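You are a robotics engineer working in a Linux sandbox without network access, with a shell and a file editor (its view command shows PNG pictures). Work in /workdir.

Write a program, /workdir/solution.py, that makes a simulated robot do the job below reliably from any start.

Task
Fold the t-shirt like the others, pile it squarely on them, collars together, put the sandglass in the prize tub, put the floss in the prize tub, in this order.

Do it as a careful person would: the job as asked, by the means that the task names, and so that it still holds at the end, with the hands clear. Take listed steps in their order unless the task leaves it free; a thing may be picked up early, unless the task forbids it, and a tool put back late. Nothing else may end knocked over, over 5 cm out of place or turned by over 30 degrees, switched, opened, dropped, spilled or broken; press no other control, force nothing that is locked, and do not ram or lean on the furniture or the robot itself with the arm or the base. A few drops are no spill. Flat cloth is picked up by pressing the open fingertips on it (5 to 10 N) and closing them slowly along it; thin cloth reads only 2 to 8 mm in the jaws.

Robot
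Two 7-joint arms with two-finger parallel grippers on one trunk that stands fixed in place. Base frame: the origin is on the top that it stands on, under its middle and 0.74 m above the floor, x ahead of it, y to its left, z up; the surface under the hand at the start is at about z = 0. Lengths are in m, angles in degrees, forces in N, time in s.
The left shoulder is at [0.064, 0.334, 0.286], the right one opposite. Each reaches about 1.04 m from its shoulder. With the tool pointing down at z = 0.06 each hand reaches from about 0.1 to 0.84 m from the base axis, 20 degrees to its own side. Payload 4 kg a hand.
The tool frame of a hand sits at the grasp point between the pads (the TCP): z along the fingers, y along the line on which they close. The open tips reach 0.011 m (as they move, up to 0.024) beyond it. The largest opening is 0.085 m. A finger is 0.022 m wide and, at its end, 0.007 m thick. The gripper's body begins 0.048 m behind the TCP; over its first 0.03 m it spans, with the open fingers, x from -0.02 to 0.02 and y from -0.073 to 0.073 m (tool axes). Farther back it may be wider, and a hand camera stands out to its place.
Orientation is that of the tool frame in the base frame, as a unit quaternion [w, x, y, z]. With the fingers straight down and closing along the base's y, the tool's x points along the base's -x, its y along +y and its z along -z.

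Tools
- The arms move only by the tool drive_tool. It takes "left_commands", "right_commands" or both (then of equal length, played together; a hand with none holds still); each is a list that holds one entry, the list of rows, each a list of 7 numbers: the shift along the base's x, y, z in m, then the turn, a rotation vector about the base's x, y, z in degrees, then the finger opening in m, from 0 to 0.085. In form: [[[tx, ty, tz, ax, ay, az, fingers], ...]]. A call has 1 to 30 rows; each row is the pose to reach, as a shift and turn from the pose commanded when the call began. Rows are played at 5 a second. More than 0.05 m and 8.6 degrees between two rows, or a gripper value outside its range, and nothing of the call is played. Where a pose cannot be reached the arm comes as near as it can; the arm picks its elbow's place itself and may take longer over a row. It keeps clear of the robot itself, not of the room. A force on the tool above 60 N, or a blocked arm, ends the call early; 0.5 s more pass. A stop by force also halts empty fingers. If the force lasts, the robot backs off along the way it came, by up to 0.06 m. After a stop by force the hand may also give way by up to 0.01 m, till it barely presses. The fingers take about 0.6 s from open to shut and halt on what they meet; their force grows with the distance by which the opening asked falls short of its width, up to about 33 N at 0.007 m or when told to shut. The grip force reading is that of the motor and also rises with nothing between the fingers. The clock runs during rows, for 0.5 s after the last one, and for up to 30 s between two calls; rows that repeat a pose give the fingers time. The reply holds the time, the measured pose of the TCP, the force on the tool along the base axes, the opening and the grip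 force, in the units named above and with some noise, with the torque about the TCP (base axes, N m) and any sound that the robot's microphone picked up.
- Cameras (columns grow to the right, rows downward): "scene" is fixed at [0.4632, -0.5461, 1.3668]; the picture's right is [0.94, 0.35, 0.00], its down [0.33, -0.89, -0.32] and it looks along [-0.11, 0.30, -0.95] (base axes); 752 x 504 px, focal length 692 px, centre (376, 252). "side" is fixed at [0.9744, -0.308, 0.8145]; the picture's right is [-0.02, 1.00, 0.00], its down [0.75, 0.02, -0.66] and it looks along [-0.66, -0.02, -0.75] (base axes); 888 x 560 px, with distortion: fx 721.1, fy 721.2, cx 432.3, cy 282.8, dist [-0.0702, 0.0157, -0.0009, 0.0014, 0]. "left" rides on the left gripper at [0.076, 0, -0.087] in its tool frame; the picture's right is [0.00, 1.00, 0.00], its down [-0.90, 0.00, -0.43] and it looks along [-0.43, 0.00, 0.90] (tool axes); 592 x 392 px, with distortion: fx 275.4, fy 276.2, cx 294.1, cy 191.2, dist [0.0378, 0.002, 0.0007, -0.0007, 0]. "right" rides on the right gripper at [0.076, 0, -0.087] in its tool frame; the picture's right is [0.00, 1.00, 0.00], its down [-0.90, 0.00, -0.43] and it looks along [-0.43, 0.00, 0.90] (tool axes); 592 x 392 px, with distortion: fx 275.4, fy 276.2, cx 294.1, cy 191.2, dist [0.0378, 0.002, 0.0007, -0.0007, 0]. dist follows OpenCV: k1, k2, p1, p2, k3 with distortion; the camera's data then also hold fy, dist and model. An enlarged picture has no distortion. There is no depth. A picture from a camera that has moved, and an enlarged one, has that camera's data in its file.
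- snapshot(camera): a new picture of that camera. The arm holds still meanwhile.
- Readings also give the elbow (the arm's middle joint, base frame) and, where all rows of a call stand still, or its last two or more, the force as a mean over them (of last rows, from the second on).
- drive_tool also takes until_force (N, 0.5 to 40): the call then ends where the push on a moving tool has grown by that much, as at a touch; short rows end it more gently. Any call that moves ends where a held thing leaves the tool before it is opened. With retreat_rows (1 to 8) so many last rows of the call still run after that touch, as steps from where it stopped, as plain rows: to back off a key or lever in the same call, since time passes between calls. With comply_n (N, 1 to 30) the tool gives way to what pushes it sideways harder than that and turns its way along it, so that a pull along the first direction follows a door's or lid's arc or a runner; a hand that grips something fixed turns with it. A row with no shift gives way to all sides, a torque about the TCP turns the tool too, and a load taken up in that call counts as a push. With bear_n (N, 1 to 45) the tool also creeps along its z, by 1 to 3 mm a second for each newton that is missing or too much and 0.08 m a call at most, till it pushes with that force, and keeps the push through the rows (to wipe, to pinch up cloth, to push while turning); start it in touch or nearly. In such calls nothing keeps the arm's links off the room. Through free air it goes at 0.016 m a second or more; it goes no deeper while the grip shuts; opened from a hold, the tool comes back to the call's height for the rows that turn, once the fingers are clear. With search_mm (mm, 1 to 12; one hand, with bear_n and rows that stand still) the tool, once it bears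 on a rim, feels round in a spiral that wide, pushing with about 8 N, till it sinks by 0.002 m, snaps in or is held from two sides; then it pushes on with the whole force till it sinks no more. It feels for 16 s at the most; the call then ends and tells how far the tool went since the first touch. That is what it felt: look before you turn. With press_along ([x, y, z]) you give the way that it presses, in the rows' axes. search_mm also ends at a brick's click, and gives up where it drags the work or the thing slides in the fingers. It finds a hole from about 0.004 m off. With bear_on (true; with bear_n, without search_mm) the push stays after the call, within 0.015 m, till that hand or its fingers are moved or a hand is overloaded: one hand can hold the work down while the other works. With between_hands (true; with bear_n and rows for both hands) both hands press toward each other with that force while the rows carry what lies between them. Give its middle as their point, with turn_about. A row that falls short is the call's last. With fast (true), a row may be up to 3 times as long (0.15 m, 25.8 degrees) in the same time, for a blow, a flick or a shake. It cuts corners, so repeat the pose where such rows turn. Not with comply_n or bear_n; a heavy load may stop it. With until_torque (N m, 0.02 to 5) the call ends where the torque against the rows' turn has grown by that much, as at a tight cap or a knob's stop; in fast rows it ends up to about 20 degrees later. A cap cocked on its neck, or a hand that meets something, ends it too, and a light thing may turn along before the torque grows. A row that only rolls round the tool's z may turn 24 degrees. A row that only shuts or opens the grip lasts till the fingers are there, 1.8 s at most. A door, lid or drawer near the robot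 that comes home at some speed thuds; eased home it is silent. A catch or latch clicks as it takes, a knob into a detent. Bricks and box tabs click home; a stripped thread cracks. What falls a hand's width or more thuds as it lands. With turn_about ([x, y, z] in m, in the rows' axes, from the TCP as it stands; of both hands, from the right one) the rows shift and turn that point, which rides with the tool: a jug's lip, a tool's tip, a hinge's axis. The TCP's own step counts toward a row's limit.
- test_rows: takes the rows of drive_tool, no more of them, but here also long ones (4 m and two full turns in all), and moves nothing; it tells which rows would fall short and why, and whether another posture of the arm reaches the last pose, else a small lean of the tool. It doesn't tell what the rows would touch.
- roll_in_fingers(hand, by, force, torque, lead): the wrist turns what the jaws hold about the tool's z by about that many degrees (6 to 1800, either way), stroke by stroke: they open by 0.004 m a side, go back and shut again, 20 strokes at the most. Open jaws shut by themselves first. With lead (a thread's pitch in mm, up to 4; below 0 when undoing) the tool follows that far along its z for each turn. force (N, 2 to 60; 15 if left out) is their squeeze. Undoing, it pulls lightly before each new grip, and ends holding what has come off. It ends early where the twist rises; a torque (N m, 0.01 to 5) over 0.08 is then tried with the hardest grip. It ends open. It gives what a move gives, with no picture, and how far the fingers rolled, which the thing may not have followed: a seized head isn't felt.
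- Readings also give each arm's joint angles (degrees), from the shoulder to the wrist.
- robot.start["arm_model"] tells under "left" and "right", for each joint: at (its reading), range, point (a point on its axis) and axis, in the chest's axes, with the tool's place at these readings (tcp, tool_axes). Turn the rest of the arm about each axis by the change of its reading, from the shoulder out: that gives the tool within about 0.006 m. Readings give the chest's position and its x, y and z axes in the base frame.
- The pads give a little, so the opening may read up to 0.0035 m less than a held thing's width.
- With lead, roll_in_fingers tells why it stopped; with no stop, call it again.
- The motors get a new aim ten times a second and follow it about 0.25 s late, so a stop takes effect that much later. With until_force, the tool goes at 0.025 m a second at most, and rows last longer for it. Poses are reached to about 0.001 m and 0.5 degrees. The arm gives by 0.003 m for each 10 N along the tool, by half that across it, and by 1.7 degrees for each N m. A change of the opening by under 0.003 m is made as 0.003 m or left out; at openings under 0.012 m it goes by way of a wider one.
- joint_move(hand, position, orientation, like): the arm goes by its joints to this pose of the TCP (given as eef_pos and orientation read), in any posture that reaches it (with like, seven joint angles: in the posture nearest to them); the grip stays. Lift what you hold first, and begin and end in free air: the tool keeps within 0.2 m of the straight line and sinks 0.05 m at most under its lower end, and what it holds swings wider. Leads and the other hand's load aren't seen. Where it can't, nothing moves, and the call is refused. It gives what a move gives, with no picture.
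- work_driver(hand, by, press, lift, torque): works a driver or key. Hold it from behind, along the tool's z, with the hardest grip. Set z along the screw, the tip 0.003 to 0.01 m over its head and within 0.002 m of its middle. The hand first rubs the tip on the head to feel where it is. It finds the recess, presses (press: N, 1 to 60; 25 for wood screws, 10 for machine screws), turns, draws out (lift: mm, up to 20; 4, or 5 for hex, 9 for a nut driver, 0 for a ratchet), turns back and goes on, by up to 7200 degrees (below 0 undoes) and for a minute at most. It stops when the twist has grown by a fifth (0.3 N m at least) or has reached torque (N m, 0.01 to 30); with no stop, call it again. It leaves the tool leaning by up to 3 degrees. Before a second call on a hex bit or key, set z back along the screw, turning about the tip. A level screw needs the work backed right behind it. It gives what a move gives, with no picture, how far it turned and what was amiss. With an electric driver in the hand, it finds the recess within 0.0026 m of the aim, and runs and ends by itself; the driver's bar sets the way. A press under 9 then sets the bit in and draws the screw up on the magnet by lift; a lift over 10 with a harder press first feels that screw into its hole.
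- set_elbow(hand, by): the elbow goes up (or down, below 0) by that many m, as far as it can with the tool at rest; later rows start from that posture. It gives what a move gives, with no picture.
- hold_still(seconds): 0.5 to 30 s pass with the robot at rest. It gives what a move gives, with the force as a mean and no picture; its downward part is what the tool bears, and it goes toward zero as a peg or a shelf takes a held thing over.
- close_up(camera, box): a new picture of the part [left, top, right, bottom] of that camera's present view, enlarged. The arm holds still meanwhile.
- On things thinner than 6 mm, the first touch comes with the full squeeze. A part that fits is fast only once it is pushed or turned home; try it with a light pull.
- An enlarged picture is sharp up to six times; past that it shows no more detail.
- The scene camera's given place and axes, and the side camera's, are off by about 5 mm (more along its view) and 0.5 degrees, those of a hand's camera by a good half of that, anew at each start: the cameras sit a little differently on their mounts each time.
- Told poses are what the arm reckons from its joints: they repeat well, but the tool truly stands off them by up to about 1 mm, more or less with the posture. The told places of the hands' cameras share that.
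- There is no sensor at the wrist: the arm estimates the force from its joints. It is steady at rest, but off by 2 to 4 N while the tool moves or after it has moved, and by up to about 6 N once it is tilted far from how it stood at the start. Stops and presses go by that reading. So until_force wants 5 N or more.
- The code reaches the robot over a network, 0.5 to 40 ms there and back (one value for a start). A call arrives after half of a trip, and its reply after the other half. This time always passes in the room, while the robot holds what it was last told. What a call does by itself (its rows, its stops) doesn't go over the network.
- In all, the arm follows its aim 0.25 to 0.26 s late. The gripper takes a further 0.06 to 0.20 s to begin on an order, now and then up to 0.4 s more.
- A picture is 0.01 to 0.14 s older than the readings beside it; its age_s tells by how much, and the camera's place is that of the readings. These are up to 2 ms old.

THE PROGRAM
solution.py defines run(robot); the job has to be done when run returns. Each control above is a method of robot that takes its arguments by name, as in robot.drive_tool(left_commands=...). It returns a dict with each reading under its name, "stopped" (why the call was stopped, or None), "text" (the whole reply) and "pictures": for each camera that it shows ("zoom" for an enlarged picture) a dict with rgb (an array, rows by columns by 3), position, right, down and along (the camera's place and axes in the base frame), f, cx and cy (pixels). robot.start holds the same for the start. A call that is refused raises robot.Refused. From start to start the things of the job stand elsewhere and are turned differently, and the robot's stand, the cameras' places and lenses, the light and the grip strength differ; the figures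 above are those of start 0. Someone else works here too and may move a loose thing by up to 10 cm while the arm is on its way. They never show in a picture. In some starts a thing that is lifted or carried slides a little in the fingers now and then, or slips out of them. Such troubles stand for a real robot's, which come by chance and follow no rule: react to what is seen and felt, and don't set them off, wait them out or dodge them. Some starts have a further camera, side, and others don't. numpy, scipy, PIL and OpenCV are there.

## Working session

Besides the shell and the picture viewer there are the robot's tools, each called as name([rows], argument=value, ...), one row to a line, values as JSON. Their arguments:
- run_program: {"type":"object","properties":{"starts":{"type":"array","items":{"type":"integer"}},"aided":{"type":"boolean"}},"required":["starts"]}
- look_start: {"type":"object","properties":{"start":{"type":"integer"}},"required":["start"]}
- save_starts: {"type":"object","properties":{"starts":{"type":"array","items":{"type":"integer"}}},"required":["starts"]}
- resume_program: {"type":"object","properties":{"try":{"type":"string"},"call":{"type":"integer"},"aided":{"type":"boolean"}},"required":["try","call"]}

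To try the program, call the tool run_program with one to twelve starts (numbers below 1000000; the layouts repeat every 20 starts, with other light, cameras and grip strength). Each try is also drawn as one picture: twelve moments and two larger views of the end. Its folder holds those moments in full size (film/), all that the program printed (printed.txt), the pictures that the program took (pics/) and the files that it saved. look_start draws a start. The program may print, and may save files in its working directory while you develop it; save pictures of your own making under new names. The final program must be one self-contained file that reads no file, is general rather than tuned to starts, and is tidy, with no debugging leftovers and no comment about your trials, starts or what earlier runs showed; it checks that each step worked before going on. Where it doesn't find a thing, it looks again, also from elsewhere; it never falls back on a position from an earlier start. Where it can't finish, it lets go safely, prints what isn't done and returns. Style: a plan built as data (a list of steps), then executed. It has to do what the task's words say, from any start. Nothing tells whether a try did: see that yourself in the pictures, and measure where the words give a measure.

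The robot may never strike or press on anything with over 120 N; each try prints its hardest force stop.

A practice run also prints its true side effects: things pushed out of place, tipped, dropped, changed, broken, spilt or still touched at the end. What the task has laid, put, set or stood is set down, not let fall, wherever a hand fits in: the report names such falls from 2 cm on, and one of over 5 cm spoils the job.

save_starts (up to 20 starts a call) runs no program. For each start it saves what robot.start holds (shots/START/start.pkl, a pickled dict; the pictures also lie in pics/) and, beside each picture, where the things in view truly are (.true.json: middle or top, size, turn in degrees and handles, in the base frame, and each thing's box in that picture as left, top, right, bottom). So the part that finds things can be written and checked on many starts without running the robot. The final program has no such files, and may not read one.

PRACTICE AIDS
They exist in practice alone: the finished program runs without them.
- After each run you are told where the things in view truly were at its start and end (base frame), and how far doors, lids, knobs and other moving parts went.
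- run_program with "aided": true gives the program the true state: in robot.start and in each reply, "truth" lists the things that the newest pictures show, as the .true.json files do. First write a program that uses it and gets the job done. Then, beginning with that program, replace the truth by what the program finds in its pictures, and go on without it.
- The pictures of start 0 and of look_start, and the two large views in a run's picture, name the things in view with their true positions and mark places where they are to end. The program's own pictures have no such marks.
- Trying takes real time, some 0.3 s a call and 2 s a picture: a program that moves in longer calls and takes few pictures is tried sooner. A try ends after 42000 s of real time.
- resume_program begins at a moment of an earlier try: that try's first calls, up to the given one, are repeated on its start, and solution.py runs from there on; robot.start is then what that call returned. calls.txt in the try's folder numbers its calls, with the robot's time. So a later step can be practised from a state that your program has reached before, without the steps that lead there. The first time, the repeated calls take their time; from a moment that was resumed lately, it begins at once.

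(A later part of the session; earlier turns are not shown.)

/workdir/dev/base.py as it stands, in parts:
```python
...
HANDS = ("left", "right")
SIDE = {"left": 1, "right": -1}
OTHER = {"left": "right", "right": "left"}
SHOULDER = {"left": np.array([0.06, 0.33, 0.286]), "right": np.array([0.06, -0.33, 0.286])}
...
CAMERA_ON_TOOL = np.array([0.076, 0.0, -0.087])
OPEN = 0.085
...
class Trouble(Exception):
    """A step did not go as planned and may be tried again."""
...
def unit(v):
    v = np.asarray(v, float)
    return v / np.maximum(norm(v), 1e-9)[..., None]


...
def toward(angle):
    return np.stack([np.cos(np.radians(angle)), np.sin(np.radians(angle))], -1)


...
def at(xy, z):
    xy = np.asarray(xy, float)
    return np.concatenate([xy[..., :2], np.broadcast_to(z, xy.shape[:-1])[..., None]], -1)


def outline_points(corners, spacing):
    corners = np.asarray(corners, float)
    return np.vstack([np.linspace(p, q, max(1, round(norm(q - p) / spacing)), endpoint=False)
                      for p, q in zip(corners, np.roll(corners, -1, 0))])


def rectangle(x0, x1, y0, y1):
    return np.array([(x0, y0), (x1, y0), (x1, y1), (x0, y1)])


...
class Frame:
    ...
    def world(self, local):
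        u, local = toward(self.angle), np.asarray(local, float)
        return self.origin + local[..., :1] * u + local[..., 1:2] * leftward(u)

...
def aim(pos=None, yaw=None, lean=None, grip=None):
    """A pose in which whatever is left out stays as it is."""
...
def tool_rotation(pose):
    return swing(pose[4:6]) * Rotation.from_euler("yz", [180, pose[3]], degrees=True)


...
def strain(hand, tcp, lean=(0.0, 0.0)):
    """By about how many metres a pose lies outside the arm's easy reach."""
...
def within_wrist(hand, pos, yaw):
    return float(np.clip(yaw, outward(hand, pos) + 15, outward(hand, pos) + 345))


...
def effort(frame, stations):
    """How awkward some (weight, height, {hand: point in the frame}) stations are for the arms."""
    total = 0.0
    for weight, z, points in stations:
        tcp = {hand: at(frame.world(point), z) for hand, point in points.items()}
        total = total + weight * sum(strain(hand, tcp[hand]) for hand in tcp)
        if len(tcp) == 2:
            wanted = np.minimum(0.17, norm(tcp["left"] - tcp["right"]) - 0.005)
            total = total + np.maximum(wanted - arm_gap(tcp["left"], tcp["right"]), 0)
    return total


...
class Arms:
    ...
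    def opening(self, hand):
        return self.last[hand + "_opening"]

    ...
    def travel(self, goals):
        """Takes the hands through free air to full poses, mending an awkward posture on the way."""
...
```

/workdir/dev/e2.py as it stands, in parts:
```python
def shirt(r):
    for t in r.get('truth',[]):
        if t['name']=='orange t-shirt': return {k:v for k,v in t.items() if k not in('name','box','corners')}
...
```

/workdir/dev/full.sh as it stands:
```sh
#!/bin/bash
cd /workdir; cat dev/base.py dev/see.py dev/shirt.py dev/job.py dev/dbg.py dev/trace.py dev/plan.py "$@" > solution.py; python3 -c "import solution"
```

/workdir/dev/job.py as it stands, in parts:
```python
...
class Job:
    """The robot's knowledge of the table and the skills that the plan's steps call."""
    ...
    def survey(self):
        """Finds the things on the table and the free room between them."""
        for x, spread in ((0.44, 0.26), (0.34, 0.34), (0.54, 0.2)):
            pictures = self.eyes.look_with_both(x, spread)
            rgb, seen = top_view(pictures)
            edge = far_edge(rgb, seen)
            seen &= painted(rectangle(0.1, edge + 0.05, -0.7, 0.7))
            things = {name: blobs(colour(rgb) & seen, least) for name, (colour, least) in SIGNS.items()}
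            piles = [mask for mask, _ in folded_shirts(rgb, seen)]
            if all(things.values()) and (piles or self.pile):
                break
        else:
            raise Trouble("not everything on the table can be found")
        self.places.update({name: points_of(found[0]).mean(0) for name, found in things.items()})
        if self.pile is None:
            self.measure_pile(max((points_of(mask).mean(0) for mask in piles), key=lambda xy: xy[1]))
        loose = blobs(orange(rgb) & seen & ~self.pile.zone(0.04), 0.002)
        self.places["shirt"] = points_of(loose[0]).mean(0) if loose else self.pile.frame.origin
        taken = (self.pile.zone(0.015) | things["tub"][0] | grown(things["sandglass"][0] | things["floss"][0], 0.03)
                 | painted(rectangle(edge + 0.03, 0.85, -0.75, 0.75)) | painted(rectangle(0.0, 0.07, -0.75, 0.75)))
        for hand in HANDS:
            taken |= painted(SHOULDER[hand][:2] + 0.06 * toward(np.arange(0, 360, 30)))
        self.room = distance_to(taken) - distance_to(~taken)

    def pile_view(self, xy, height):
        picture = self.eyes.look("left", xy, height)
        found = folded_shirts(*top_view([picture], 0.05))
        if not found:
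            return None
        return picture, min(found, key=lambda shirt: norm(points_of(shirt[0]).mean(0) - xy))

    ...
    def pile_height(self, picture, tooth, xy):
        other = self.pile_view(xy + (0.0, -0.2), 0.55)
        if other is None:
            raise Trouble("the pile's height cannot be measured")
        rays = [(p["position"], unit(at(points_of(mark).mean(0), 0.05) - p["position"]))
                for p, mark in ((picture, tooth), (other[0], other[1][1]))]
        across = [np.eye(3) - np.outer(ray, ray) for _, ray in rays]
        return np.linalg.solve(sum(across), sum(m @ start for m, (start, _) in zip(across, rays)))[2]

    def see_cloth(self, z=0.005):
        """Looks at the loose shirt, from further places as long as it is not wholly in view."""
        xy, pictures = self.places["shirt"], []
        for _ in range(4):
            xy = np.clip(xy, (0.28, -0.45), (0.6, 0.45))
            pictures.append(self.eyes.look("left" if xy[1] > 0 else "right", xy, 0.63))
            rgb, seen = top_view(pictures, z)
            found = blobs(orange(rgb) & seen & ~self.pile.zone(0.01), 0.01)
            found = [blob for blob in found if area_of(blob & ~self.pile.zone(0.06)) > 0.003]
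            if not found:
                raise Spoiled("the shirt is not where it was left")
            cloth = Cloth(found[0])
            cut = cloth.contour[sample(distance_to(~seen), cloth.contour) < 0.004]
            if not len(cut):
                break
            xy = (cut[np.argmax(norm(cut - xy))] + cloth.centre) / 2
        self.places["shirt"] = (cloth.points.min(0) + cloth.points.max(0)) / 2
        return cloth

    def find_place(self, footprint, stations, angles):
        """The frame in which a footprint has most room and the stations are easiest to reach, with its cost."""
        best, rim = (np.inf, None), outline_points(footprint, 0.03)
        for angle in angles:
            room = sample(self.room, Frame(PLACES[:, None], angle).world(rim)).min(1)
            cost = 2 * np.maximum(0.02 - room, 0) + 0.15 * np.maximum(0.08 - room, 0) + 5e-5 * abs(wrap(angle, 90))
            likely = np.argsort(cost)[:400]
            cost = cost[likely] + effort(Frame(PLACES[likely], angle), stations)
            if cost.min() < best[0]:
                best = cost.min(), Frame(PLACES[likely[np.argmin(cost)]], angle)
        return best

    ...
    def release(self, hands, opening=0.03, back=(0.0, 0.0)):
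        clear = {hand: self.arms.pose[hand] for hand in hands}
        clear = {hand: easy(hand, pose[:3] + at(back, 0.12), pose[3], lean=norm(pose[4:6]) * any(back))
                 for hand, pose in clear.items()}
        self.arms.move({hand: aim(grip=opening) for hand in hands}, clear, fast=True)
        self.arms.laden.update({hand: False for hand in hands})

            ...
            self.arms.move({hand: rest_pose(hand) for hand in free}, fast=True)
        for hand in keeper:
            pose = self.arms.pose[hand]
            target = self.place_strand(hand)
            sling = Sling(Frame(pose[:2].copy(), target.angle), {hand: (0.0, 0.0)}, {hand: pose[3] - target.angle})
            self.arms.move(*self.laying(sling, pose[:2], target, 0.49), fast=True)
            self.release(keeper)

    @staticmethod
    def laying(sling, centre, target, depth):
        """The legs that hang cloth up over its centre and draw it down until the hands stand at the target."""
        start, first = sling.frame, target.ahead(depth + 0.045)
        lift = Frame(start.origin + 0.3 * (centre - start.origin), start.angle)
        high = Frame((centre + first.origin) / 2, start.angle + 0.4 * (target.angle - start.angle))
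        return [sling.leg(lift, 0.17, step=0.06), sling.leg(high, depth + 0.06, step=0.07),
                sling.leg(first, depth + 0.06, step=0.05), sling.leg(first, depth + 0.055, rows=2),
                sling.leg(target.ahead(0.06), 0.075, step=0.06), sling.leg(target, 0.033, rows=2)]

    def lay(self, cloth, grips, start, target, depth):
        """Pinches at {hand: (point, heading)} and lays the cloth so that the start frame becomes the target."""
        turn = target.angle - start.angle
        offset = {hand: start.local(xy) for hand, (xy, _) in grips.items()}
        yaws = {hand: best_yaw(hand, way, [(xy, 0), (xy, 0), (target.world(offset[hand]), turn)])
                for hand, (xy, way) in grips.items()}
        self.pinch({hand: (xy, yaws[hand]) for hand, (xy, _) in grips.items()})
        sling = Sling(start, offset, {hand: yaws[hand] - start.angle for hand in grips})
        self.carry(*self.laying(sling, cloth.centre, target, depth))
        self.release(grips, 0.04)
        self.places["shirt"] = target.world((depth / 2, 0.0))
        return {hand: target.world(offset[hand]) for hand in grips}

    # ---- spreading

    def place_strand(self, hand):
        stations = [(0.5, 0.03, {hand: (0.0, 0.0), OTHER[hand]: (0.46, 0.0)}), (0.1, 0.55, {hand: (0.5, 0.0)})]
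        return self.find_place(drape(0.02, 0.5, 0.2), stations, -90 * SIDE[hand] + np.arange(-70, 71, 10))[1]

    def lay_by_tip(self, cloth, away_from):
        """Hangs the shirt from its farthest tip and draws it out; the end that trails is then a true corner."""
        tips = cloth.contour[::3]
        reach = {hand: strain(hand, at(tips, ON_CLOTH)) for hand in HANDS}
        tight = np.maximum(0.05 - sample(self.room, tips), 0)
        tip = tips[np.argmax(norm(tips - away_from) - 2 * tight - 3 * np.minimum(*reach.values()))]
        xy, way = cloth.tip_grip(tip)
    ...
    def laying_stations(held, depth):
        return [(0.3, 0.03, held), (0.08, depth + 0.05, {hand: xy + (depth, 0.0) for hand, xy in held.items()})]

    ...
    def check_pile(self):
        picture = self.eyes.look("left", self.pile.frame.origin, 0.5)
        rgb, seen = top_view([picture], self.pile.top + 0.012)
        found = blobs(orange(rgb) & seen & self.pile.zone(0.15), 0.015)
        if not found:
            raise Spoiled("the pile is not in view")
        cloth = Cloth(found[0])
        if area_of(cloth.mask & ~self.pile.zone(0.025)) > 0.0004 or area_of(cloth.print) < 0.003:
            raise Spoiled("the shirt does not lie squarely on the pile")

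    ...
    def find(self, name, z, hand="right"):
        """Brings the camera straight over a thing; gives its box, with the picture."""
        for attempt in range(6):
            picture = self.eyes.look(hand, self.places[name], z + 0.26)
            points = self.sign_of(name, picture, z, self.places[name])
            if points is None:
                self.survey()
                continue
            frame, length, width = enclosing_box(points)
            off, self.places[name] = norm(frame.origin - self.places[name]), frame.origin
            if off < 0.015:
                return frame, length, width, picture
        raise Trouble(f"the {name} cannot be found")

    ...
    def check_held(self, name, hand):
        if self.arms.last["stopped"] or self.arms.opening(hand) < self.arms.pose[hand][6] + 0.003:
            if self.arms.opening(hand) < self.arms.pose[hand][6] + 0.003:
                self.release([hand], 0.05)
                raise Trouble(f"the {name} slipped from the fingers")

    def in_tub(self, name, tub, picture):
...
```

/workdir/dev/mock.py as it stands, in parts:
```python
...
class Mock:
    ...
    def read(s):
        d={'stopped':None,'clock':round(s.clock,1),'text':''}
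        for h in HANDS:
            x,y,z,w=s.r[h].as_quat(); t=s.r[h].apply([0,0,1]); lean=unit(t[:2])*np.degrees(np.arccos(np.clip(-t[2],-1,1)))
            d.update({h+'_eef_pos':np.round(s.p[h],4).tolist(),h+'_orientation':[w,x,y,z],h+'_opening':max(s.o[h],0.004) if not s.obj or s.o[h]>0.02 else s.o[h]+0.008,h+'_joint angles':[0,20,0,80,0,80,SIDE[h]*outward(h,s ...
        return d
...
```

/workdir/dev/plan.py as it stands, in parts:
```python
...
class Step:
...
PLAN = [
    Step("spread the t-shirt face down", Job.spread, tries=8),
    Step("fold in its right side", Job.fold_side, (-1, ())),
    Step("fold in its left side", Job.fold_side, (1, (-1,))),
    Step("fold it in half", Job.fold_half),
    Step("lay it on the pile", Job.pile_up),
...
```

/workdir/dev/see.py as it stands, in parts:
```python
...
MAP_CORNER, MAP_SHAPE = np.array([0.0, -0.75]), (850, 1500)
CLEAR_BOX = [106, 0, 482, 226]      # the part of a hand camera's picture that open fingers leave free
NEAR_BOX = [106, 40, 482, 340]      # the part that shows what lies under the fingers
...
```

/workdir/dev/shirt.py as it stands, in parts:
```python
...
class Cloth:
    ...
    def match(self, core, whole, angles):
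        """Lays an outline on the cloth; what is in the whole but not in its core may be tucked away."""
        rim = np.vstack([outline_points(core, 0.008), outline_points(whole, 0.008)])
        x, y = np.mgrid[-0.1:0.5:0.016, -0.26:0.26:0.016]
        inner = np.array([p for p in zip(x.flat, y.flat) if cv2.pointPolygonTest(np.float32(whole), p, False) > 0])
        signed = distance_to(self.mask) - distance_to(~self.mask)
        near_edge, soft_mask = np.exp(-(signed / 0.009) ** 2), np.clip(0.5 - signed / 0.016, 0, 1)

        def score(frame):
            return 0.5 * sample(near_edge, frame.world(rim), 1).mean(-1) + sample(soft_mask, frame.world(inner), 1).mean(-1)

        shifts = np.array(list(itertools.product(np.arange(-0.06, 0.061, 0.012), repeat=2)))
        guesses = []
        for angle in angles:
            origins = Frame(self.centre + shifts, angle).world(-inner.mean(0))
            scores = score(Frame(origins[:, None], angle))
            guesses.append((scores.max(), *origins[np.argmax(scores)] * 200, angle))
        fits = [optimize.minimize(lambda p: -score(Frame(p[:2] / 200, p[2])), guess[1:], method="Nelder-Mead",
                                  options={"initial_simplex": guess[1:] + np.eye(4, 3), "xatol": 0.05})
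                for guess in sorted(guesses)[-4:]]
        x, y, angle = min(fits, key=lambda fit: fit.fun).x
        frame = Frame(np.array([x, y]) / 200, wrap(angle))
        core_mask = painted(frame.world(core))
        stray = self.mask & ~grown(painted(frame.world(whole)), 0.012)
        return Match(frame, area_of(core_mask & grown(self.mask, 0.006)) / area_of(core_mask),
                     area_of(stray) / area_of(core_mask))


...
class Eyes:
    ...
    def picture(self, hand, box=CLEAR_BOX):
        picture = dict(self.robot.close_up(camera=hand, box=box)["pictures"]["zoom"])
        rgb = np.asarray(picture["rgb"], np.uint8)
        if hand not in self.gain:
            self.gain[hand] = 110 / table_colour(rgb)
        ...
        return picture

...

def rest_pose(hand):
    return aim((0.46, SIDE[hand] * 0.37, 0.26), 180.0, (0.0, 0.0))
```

```bash
cd /workdir; python3 - <<'E'
s=open('dev/base.py').read()
s=s.replace('''def rectangle(x0''','''def inner_points(corners, spacing):
    corners = np.float32(corners)
    grid = itertools.product(*(np.arange(low, high, spacing) for low, high in zip(corners.min(0), corners.max(0))))
    return np.array([p for p in grid if cv2.pointPolygonTest(corners, (float(p[0]), float(p[1])), False) > 0])


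def rectangle(x0''')
open('dev/base.py','w').write(s)
s=open('dev/shirt.py').read()
s=s.replace('''        x, y = np.mgrid[-0.1:0.5:0.016, -0.26:0.26:0.016]
        inner = np.array([p for p in zip(x.flat, y.flat) if cv2.pointPolygonTest(np.float32(whole), p, False) > 0])
''','''        inner = inner_points(whole, 0.014)
''')
i=s.index('    @staticmethod\n    def pose_above'); j=s.index('def rest_pose')
s=s[:i]+'''    @staticmethod
    def view(hands, xy, height, yaws=(180, 135, 225, 90, 270)):
        """The hand and pose that best bring a camera straight over a place, as high as asked if that is in reach."""
        options = []
        for hand, yaw, z in itertools.product(hands, yaws, height - np.arange(0, 0.15, 0.02)):
            pose = aim((0, 0, 0), yaw, -12 * toward(yaw))
            pose[:3] = at(xy, max(z, 0.26)) - tool_rotation(pose).apply(CAMERA_ON_TOOL)
            cost = strain(hand, pose[:3], pose[4:6]) + 0.4 * (height - z) + 3e-4 * abs(yaw - 180)
            options.append((cost + abs(within_wrist(hand, pose, yaw) - yaw) - 0.02 * SIDE[hand] * xy[1], hand, pose))
        return min(options, key=lambda option: option[0])[1:]

    def look(self, xy, height, hands=HANDS):
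        """A picture from above a place, with the other hand out of the way."""
        hand, pose = self.view(hands, xy, height)
        if not self.arms.laden[hand]:
            pose[6] = OPEN
        self.arms.travel({hand: pose, OTHER[hand]: rest_pose(OTHER[hand])})
        return self.picture(hand)

    def look_with_both(self, x, spread):
        goals = dict(self.view([hand], (x, SIDE[hand] * spread), 0.63, [180]) for hand in HANDS)
        for pose in goals.values():
            pose[6] = OPEN
        self.arms.travel(goals)
        return [self.picture(hand) for hand in HANDS]


'''+s[j:]
open('dev/shirt.py','w').write(s)
s=open('dev/job.py').read()
s=s.replace('best, rim = (np.inf, None), outline_points(footprint, 0.03)','best, points = (np.inf, None), np.vstack([outline_points(footprint, 0.03), inner_points(footprint, 0.05)])').replace("angle).world(rim)).min(1)","angle).world(points)).min(1)")
s=s.replace('((0.44, 0.26), (0.34, 0.34), (0.54, 0.2))','((0.49, 0.22), (0.4, 0.2), (0.56, 0.32))')
s=s.replace('self.eyes.look("left", xy, height)','self.eyes.look(xy, height, ["left"])')
s=s.replace('self.eyes.look("left" if xy[1] > 0 else "right", xy, 0.63)','self.eyes.look(xy, 0.63)')
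s=s.replace('self.eyes.look("left", self.pile.frame.origin, 0.5)','self.eyes.look(self.pile.frame.origin, 0.52, ["left"])')
s=s.replace('self.eyes.look(hand, self.places[name], z + 0.26)','self.eyes.look(self.places[name], z + 0.26, [hand])')
s=s.replace('''        if self.arms.last["stopped"] or self.arms.opening(hand) < self.arms.pose[hand][6] + 0.003:
            if self.arms.opening(hand) < self.arms.pose[hand][6] + 0.003:
                self.release([hand], 0.05)
                raise Trouble(f"the {name} slipped from the fingers")
''','''        if self.arms.opening(hand) < self.arms.pose[hand][6] + 0.003:
            self.release([hand], 0.05)
            raise Trouble(f"the {name} slipped from the fingers")
''')
open('dev/job.py','w').write(s)
E
sed -i 's/CLEAR_BOX = \[106, 0, 482, 226\]/CLEAR_BOX = [106, 0, 482, 234]/' dev/see.py
dev/full.sh; python3 dev/mock.py 20 25 32 37 39 2>&1 | tail -30
cat > dev/only_prizes.py <<'E'
PLAN[:5]=[Step("survey",Job.survey)]
E
dev/full.sh dev/only_prizes.py
```

```text
spread the t-shirt face down: the pile's height cannot be measured
spread the t-shirt face down: the pile's height cannot be measured
spread the t-shirt face down: the pile's height cannot be measured
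spread the t-shirt face down: the pile's height cannot be measured
spread the t-shirt face down: the pile's height cannot be measured
spread the t-shirt face down: the pile's height cannot be measured
spread the t-shirt face down: the pile's height cannot be measured
spread the t-shirt face down: the pile's height cannot be measured
Not done: spread the t-shirt face down; fold in its right side; fold in its left side; fold it in half; lay it on the pile; put the sandglass in the prize tub; put the floss in the prize tub
Traceback (most recent call last):
  File "/workdir/dev/mock.py", line 95, in <module>
    for k,n in enumerate(map(int,sys.argv[1:])): ims+=go(n,k%2)
                                                      ~~^^^^^^^
  File "/workdir/dev/mock.py", line 91, in go
    print(n,'clock',round(m.clock),'cpu',round(time.time()-t),'lays',cnt[0],{k:v for k,v in w.items() if v[0]>0.02},'lean',max(x[3] for x in m.worst),'effort',round(float(effort(m.F,FOLD_STATIONS)),3))
                                                                                                                                                                                  ^^^
AttributeError: 'Mock' object has no attribute 'F'
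```

```bash
cd /workdir; python3 - <<'E'
s=open('dev/shirt.py').read()
s=s.replace("def view(hands, xy, height, yaws=(180, 135, 225, 90, 270)):","def view(hands, xy, height, yaws):")
s=s.replace("def look(self, xy, height, hands=HANDS):","def look(self, xy, height, hands=HANDS, yaws=(180, 135, 225, 90, 270)):").replace("self.view(hands, xy, height)","self.view(hands, xy, height, yaws)")
open('dev/shirt.py','w').write(s)
s=open('dev/job.py').read()
s=s.replace('''    def pile_view(self, xy, height):
        picture = self.eyes.look(xy, height, ["left"])''','''    def pile_view(self, xy, height, **how):
        picture = self.eyes.look(xy, height, ["left"], **how)''').replace("self.pile_view(xy + (0.0, -0.2), 0.55)","self.pile_view(xy + (0.02, -0.2), 0.57, yaws=[180])")
open('dev/job.py','w').write(s)
E
dev/full.sh; python3 dev/mock.py 20 25 32 37 39 2>&1 | tail -30
dev/full.sh dev/only_prizes.py
```

```text
20 clock 150 cpu 7 lays 4 {'lay2': (0.067, 'right', [0.24, -0.31, 0.48], 33), 'lay1': (0.032, 'right', [0.33, -0.2, 0.28], 4), 'pile': (0.042, 'right', [0.33, -0.15, 0.42], 7), 'lay3': (0.026, 'right', [0.23, -0.1, 0.25], 3), 'lay0': (0.029, 'right', [0.12, -0.01, 0.55], 2)} lean 49 effort 0.0
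25 clock 167 cpu 8 lays 5 {'lay2': (0.062, 'right', [0.24, -0.26, 0.48], 29), 'lay1': (0.031, 'left', [0.32, 0.18, 0.28], 4), 'lay3': (0.047, 'left', [0.3, 0.17, 0.31], 4), 'pile': (0.049, 'left', [0.35, 0.29, 0.3], 7), 'lay4': (0.024, 'left', [0.25, 0.11, 0.25], 3), 'lay0': (0.031, 'right', [0.1, -0.01, 0.55], 2), '': (0.022, 'right', [0.39, -0.2, 0.39], 6)} lean 45 effort 0.0
32 clock 156 cpu 7 lays 4 {'lay2': (0.084, 'right', [0.16, -0.31, 0.48], 53), 'fold': (0.028, 'right', [0.35, -0.15, 0.38], 7), 'lay1': (0.032, 'right', [0.34, -0.18, 0.3], 5), 'pile': (0.05, 'right', [0.32, -0.15, 0.42], 7), 'lay3': (0.035, 'left', [0.33, 0.12, 0.42], 7), 'lay0': (0.024, 'right', [0.26, -0.03, 0.43], 7), '': (0.042, 'left', [0.38, 0.23, 0.44], 9)} lean 53 effort 0.001
37 clock 154 cpu 7 lays 4 {'lay3': (0.041, 'left', [0.24, 0.1, 0.34], 6), 'pile': (0.076, 'left', [0.31, 0.29, 0.28], 6), 'fold': (0.043, 'left', [0.33, 0.15, 0.41], 8), 'lay2': (0.063, 'left', [0.25, 0.31, 0.48], 31), 'lay0': (0.032, 'left', [0.17, 0.03, 0.55], 1), 'lay1': (0.048, 'left', [0.33, 0.18, 0.34], 6), '': (0.023, 'left', [0.43, 0.32, 0.49], 12)} lean 70 effort 0.0
39 clock 149 cpu 6 lays 4 {'lay3': (0.035, 'right', [0.33, -0.12, 0.42], 7), 'pile': (0.053, 'left', [0.34, 0.18, 0.48], 12), 'fold': (0.029, 'left', [0.35, 0.15, 0.38], 7), 'lay2': (0.075, 'left', [0.2, 0.3, 0.48], 42), 'lay1': (0.037, 'left', [0.34, 0.2, 0.3], 5)} lean 60 effort 0.001
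```

```bash
cd /workdir; python3 - <<'E'
s=open('dev/base.py').read()
s=s.replace('''        total = total + weight * sum(strain(hand, tcp[hand]) for hand in tcp)
''','''        for hand, place in tcp.items():
            out = unit((place - SHOULDER[hand])[..., :2])
            leans = (-10, 10, 30) if z > 0.2 else (0,)
            total = total + weight * np.min([strain(hand, place, lean * out) for lean in leans], 0)
''')
open('dev/base.py','w').write(s)
s=open('dev/job.py').read()
s=s.replace("(0.08, depth + 0.05,","(0.4, depth + 0.05,").replace("(0.1, 0.55, {hand: (0.5, 0.0)})","(0.4, 0.55, {hand: (0.5, 0.0)})")
open('dev/job.py','w').write(s)
E
dev/full.sh; python3 dev/mock.py 20 21 25 32 37 39 2>&1 | tail -30
dev/full.sh dev/only_prizes.py
```

```text
20 clock 147 cpu 7 lays 4 {'lay2': (0.028, 'right', [0.31, -0.18, 0.26], 2), 'lay1': (0.032, 'right', [0.34, -0.21, 0.28], 4), 'pile': (0.037, 'right', [0.34, -0.15, 0.42], 7), 'lay3': (0.023, 'right', [0.25, -0.1, 0.25], 3)} lean 49 effort 0.0
21 clock 149 cpu 7 lays 4 {'lay3': (0.022, 'left', [0.56, -0.17, 0.16], 1), 'pile': (0.051, 'left', [0.36, 0.2, 0.48], 12), 'lay2': (0.027, 'left', [0.34, 0.23, 0.25], 3), 'lay1': (0.032, 'left', [0.35, 0.19, 0.3], 5)} lean 63 effort 0.0
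25 clock 150 cpu 6 lays 4 {'lay2': (0.028, 'right', [0.28, -0.12, 0.31], 3), 'pile': (0.045, 'left', [0.36, 0.29, 0.3], 7), 'lay1': (0.031, 'left', [0.32, 0.18, 0.28], 4), '': (0.022, 'right', [0.39, -0.2, 0.39], 6)} lean 45 effort 0.0
32 clock 152 cpu 7 lays 4 {'lay1': (0.025, 'left', [0.33, 0.1, 0.42], 7), 'lay2': (0.032, 'right', [0.28, -0.14, 0.31], 3), 'lay3': (0.028, 'right', [0.27, -0.11, 0.29], 4), 'pile': (0.041, 'right', [0.34, -0.16, 0.42], 7), '': (0.042, 'left', [0.38, 0.23, 0.44], 9)} lean 34 effort 0.0
37 clock 151 cpu 7 lays 4 {'lay3': (0.035, 'right', [0.33, -0.12, 0.42], 7), 'pile': (0.085, 'left', [0.31, 0.21, 0.48], 12), 'fold': (0.029, 'left', [0.35, 0.15, 0.38], 7), 'lay2': (0.041, 'left', [0.34, 0.22, 0.31], 3), 'lay1': (0.037, 'left', [0.35, 0.21, 0.3], 5), '': (0.023, 'left', [0.43, 0.32, 0.49], 12)} lean 70 effort 0.001
39 clock 145 cpu 6 lays 4 {'pile': (0.028, 'left', [0.41, 0.22, 0.46], 12), 'lay2': (0.033, 'left', [0.35, 0.17, 0.34], 6), 'lay1': (0.037, 'left', [0.34, 0.2, 0.3], 5), 'lay0': (0.036, 'left', [0.31, 0.13, 0.27], 8)} lean 60 effort 0.0
```

View /workdir/v/m.png

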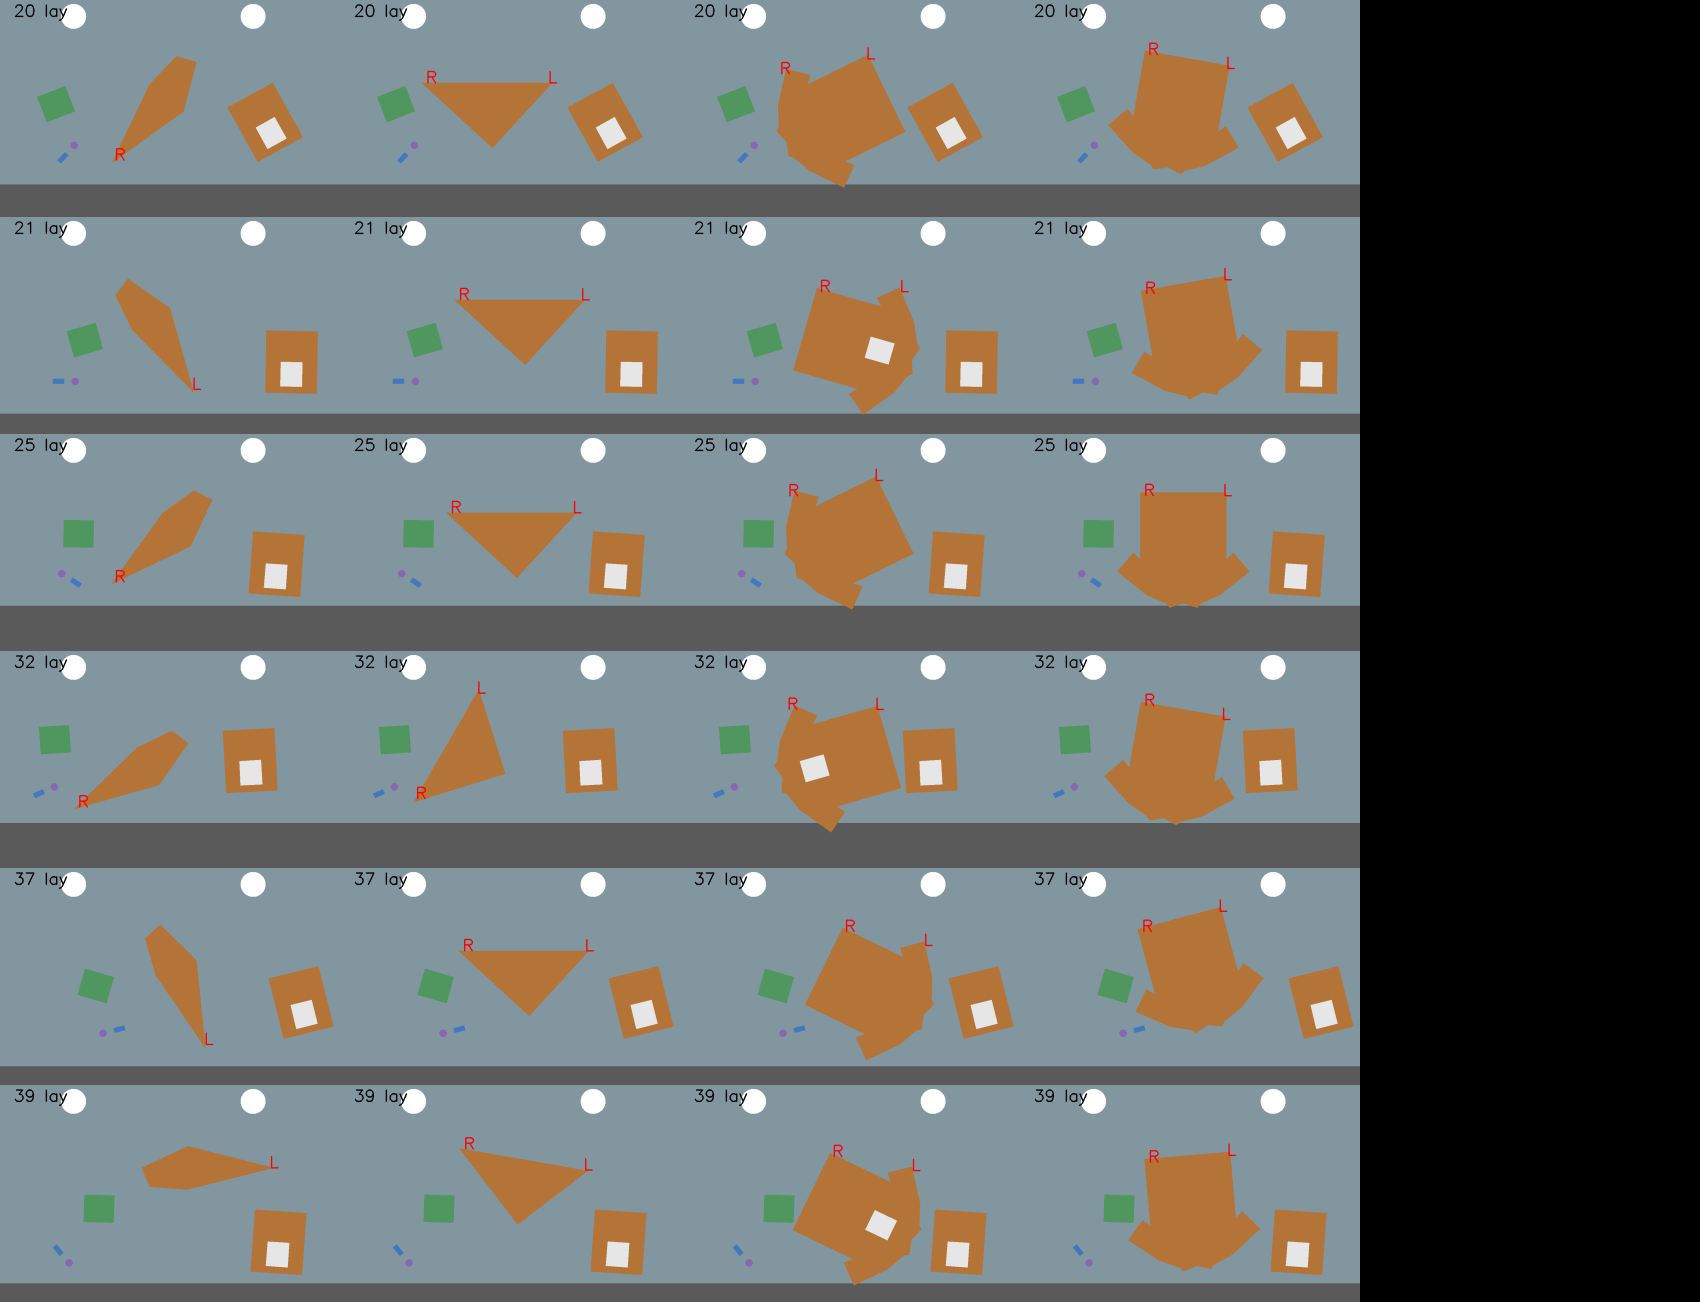

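run_program(starts=[44,51,55,56,58,46])

```text
start 44: the program ran to its end; ended at 70 s after 46 calls; force stops 0; side effects: none; picture: runs/014_start44/film.png
truly, at the start (base frame, m): orange t-shirt middle [0.423, -0.111, 0.032], its own corners (two of the hem, then the upper outer ends) [[0.344, -0.115, 0.001], [0.416, -0.107, 0.001], [0.472, -0.209, 0.001], [0.368, -0.034, 0.001]], the middle of its top edge [0.507, -0.133, 0.005], 20% lying open; sandglass middle [0.582, -0.39, 0.041], turned -132.0 degrees; prize tub top [0.38, -0.437, 0.006], turned 104.0 degrees; floss middle [0.541, -0.436, 0.027], turned -132.0 degrees; prize tub middle [0.38, -0.437, 0.019], turned 104.0 degrees; white gift tray middle [0.559, -0.415, 0.006], turned -132.0 degrees
truly, at the end (base frame, m): orange t-shirt middle [0.423, -0.111, 0.032], its own corners (two of the hem, then the upper outer ends) [[0.344, -0.115, 0.001], [0.416, -0.107, 0.001], [0.472, -0.209, 0.001], [0.368, -0.034, 0.001]], the middle of its top edge [0.507, -0.133, 0.005], 20% lying open; sandglass middle [0.354, -0.41, 0.041], turned 102.0 degrees; prize tub top [0.38, -0.437, 0.006], turned 104.0 degrees; floss middle [0.39, -0.449, 0.027], turned 104.0 degrees; folded orange t-shirt middle [0.434, 0.326, 0.041], turned 81.0 degrees; folded orange t-shirt middle [0.436, 0.328, 0.02], turned 78.0 degrees; white pile board middle [0.436, 0.323, 0.005], turned 79.0 degrees; prize tub middle [0.38, -0.437, 0.019], turned 104.0 degrees; white gift tray middle [0.559, -0.415, 0.006], turned -132.0 degrees; locker six door middle [0.194, 0.678, 0.367], turned to 0.0 degrees (shut 0.0, open 88.0)
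truly, parts that move: locker six door turns from 0 (shut) to 88 (open) degrees: 0 at the start, 0 to 0 on the way, 0 at the end; lab mailer left inner wall turns from 90 (shut) to 0 (open) degrees: 0 at the start, 0 to 0 on the way, 0 at the end

start 51: the program ran to its end; ended at 63 s after 44 calls; force stops 0; side effects: none; picture: runs/014_start51/film.png
truly, at the start (base frame, m): orange t-shirt middle [0.47, 0.043, 0.035], its own corners (two of the hem, then the upper outer ends) [[0.477, 0.087, 0.001], [0.497, 0.037, 0.002], [0.479, -0.073, 0.001], [0.412, 0.083, 0.001]], the middle of its top edge [0.469, 0.013, 0.056], 19% lying open; sandglass middle [0.605, -0.257, 0.041], turned -84.0 degrees; prize tub top [0.463, -0.288, 0.006], turned 92.0 degrees; floss middle [0.612, -0.319, 0.027], turned -84.0 degrees; prize tub middle [0.463, -0.288, 0.019], turned 92.0 degrees; white gift tray middle [0.609, -0.291, 0.006], turned -84.0 degrees
truly, at the end (base frame, m): orange t-shirt middle [0.47, 0.043, 0.035], its own corners (two of the hem, then the upper outer ends) [[0.477, 0.087, 0.001], [0.497, 0.037, 0.002], [0.479, -0.073, 0.001], [0.412, 0.083, 0.001]], the middle of its top edge [0.469, 0.013, 0.056], 19% lying open; sandglass middle [0.448, -0.262, 0.041], turned -88.0 degrees; prize tub top [0.463, -0.288, 0.006], turned 92.0 degrees; floss middle [0.475, -0.308, 0.027], turned 92.0 degrees; folded orange t-shirt middle [0.491, 0.419, 0.041], turned 76.0 degrees; folded orange t-shirt middle [0.493, 0.418, 0.02], turned 74.0 degrees; white pile board middle [0.493, 0.416, 0.005], turned 75.0 degrees; prize tub middle [0.463, -0.288, 0.019], turned 92.0 degrees; white gift tray middle [0.609, -0.291, 0.006],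 turned -84.0 degrees
truly, parts that move: locker six door turns from 0 (shut) to 88 (open) degrees: 0 at the start, 0 to 0 on the way, 0 at the end

start 55: the program ran to its end; ended at 58 s after 45 calls; force stops 0; side effects: none; picture: runs/014_start55/film.png
truly, at the start (base frame, m): orange t-shirt middle [0.473, -0.011, 0.032], its own corners (two of the hem, then the upper outer ends) [[0.394, -0.015, 0.001], [0.466, -0.007, 0.001], [0.522, -0.109, 0.001], [0.418, 0.066, 0.001]], the middle of its top edge [0.557, -0.033, 0.005], 20% lying open; sandglass middle [0.574, -0.329, 0.041], turned 83.0 degrees; prize tub top [0.448, -0.286, 0.006], turned 86.0 degrees; floss middle [0.582, -0.267, 0.027], turned 83.0 degrees
truly, at the end (base frame, m): orange t-shirt middle [0.473, -0.011, 0.032], its own corners (two of the hem, then the upper outer ends) [[0.394, -0.015, 0.001], [0.466, -0.007, 0.001], [0.522, -0.109, 0.001], [0.418, 0.066, 0.001]], the middle of its top edge [0.557, -0.033, 0.005], 20% lying open; sandglass middle [0.431, -0.31, 0.041], turned 87.0 degrees; prize tub top [0.448, -0.286, 0.006], turned 86.0 degrees; floss middle [0.459, -0.266, 0.027], turned 86.0 degrees; folded orange t-shirt middle [0.534, 0.423, 0.041], turned 99.0 degrees; folded orange t-shirt middle [0.535, 0.414, 0.02], turned 96.0 degrees; prize tub middle [0.448, -0.286, 0.019], turned 86.0 degrees; white pile board middle [0.538, 0.42, 0.005], turned 98.0 degrees; white gift tray middle [0.578, -0.295, 0.006], turned 83.0 degrees
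truly, parts that move: locker six door turns from 0 (shut) to 88 (open) degrees: 0 at the start, 0 to 0 on the way, 0 at the end; lab mailer left inner wall turns from 90 (shut) to 0 (open) degrees: 0 at the start, 0 to 0 on the way, 0 at the end

start 56: the program ran to its end; ended at 65 s after 45 calls; force stops 0; side effects: none; picture: runs/014_start56/film.png
truly, at the start (base frame, m): orange t-shirt middle [0.423, -0.011, 0.032], its own corners (two of the hem, then the upper outer ends) [[0.344, -0.015, 0.001], [0.416, -0.007, 0.001], [0.472, -0.109, 0.001], [0.368, 0.066, 0.001]], the middle of its top edge [0.507, -0.033, 0.005], 20% lying open; sandglass middle [0.585, -0.325, 0.041], turned -98.0 degrees; prize tub top [0.405, -0.319, 0.006], turned 55.0 degrees; floss middle [0.575, -0.386, 0.027], turned -98.0 degrees; prize tub middle [0.405, -0.319, 0.019], turned 55.0 degrees; white gift tray middle [0.58, -0.358, 0.006], turned -98.0 degrees
truly, at the end (base frame, m): orange t-shirt middle [0.423, -0.011, 0.032], its own corners (two of the hem, then the upper outer ends) [[0.344, -0.015, 0.001], [0.416, -0.007, 0.001], [0.472, -0.109, 0.001], [0.368, 0.066, 0.001]], the middle of its top edge [0.507, -0.033, 0.005], 20% lying open; sandglass middle [0.376, -0.33, 0.041], turned -125.0 degrees; prize tub top [0.405, -0.319, 0.006], turned 55.0 degrees; floss middle [0.425, -0.307, 0.027], turned -125.0 degrees; folded orange t-shirt middle [0.42, 0.382, 0.041], turned 87.0 degrees; folded orange t-shirt middle [0.421, 0.382, 0.02], turned 84.0 degrees; white pile board middle [0.422, 0.379, 0.005], turned 85.0 degrees; prize tub middle [0.405, -0.319, 0.019], turned 55.0 degrees; white gift tray middle [0.58, -0.358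, 0.006], turned -98.0 degrees
truly, parts that move: locker six door turns from 0 (shut) to 88 (open) degrees: 0 at the start, 0 to 0 on the way, 0 at the end

start 58: the program ran to its end; ended at 57 s after 44 calls; force stops 0; side effects: none; picture: runs/014_start58/film.png
truly, at the start (base frame, m): orange t-shirt middle [0.47, 0.043, 0.035], its own corners (two of the hem, then the upper outer ends) [[0.477, 0.087, 0.001], [0.497, 0.037, 0.002], [0.479, -0.073, 0.001], [0.412, 0.083, 0.001]], the middle of its top edge [0.469, 0.013, 0.056], 19% lying open; sandglass middle [0.583, -0.316, 0.041], turned 19.0 degrees; prize tub top [0.451, -0.251, 0.006], turned 79.0 degrees; floss middle [0.641, -0.296, 0.027], turned 19.0 degrees; prize tub middle [0.451, -0.251, 0.019], turned 79.0 degrees; white gift tray middle [0.615, -0.305, 0.006], turned 19.0 degrees
truly, at the end (base frame, m): orange t-shirt middle [0.47, 0.043, 0.035], its own corners (two of the hem, then the upper outer ends) [[0.477, 0.087, 0.001], [0.497, 0.037, 0.002], [0.479, -0.073, 0.001], [0.412, 0.083, 0.001]], the middle of its top edge [0.469, 0.013, 0.056], 19% lying open; sandglass middle [0.428, -0.274, 0.041], turned 78.0 degrees; prize tub top [0.451, -0.251, 0.006], turned 79.0 degrees; floss middle [0.462, -0.234, 0.027], turned 78.0 degrees; folded orange t-shirt middle [0.49, 0.482, 0.041], turned 96.0 degrees; folded orange t-shirt middle [0.49, 0.475, 0.02], turned 93.0 degrees; prize tub middle [0.451, -0.251, 0.019], turned 79.0 degrees; white pile board middle [0.493, 0.479, 0.005], turned 95.0 degrees; white gift tray middle [0.615, -0.305, 0.006], turned 19.0 degrees
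truly, parts that move: locker six door turns from 0 (shut) to 88 (open) degrees: 0 at the start, 0 to 0 on the way, 0 at the end

start 46: the program ran to its end; ended at 74 s after 50 calls; force stops 0; side effects: none; picture: runs/014_start46/film.png
truly, at the start (base frame, m): orange t-shirt middle [0.467, -0.029, 0.032], its own corners (two of the hem, then the upper outer ends) [[0.546, -0.025, 0.001], [0.474, -0.033, 0.001], [0.418, 0.069, 0.001], [0.522, -0.106, 0.001]], the middle of its top edge [0.383, -0.007, 0.005], 21% lying open; sandglass middle [0.62, -0.336, 0.041], turned -88.0 degrees; prize tub top [0.421, -0.337, 0.006], turned 87.0 degrees; floss middle [0.622, -0.398, 0.027], turned -88.0 degrees; prize tub middle [0.421, -0.337, 0.019], turned 87.0 degrees; white gift tray middle [0.621, -0.37, 0.006], turned -88.0 degrees
truly, at the end (base frame, m): orange t-shirt middle [0.467, -0.029, 0.032], its own corners (two of the hem, then the upper outer ends) [[0.546, -0.025, 0.001], [0.474, -0.033, 0.001], [0.418, 0.069, 0.001], [0.522, -0.106, 0.001]], the middle of its top edge [0.383, -0.007, 0.005], 21% lying open; sandglass middle [0.402, -0.36, 0.041], turned -94.0 degrees; prize tub top [0.421, -0.337, 0.006], turned 87.0 degrees; floss middle [0.429, -0.316, 0.027], turned 87.0 degrees; folded orange t-shirt middle [0.498, 0.37, 0.041], turned 65.0 degrees; folded orange t-shirt middle [0.5, 0.361, 0.02], turned 62.0 degrees; prize tub middle [0.421, -0.337, 0.019], turned 87.0 degrees; white pile board middle [0.499, 0.366, 0.005], turned 64.0 degrees; white gift tray middle [0.621, -0.37, 0.006], turned -88.0 degrees
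```

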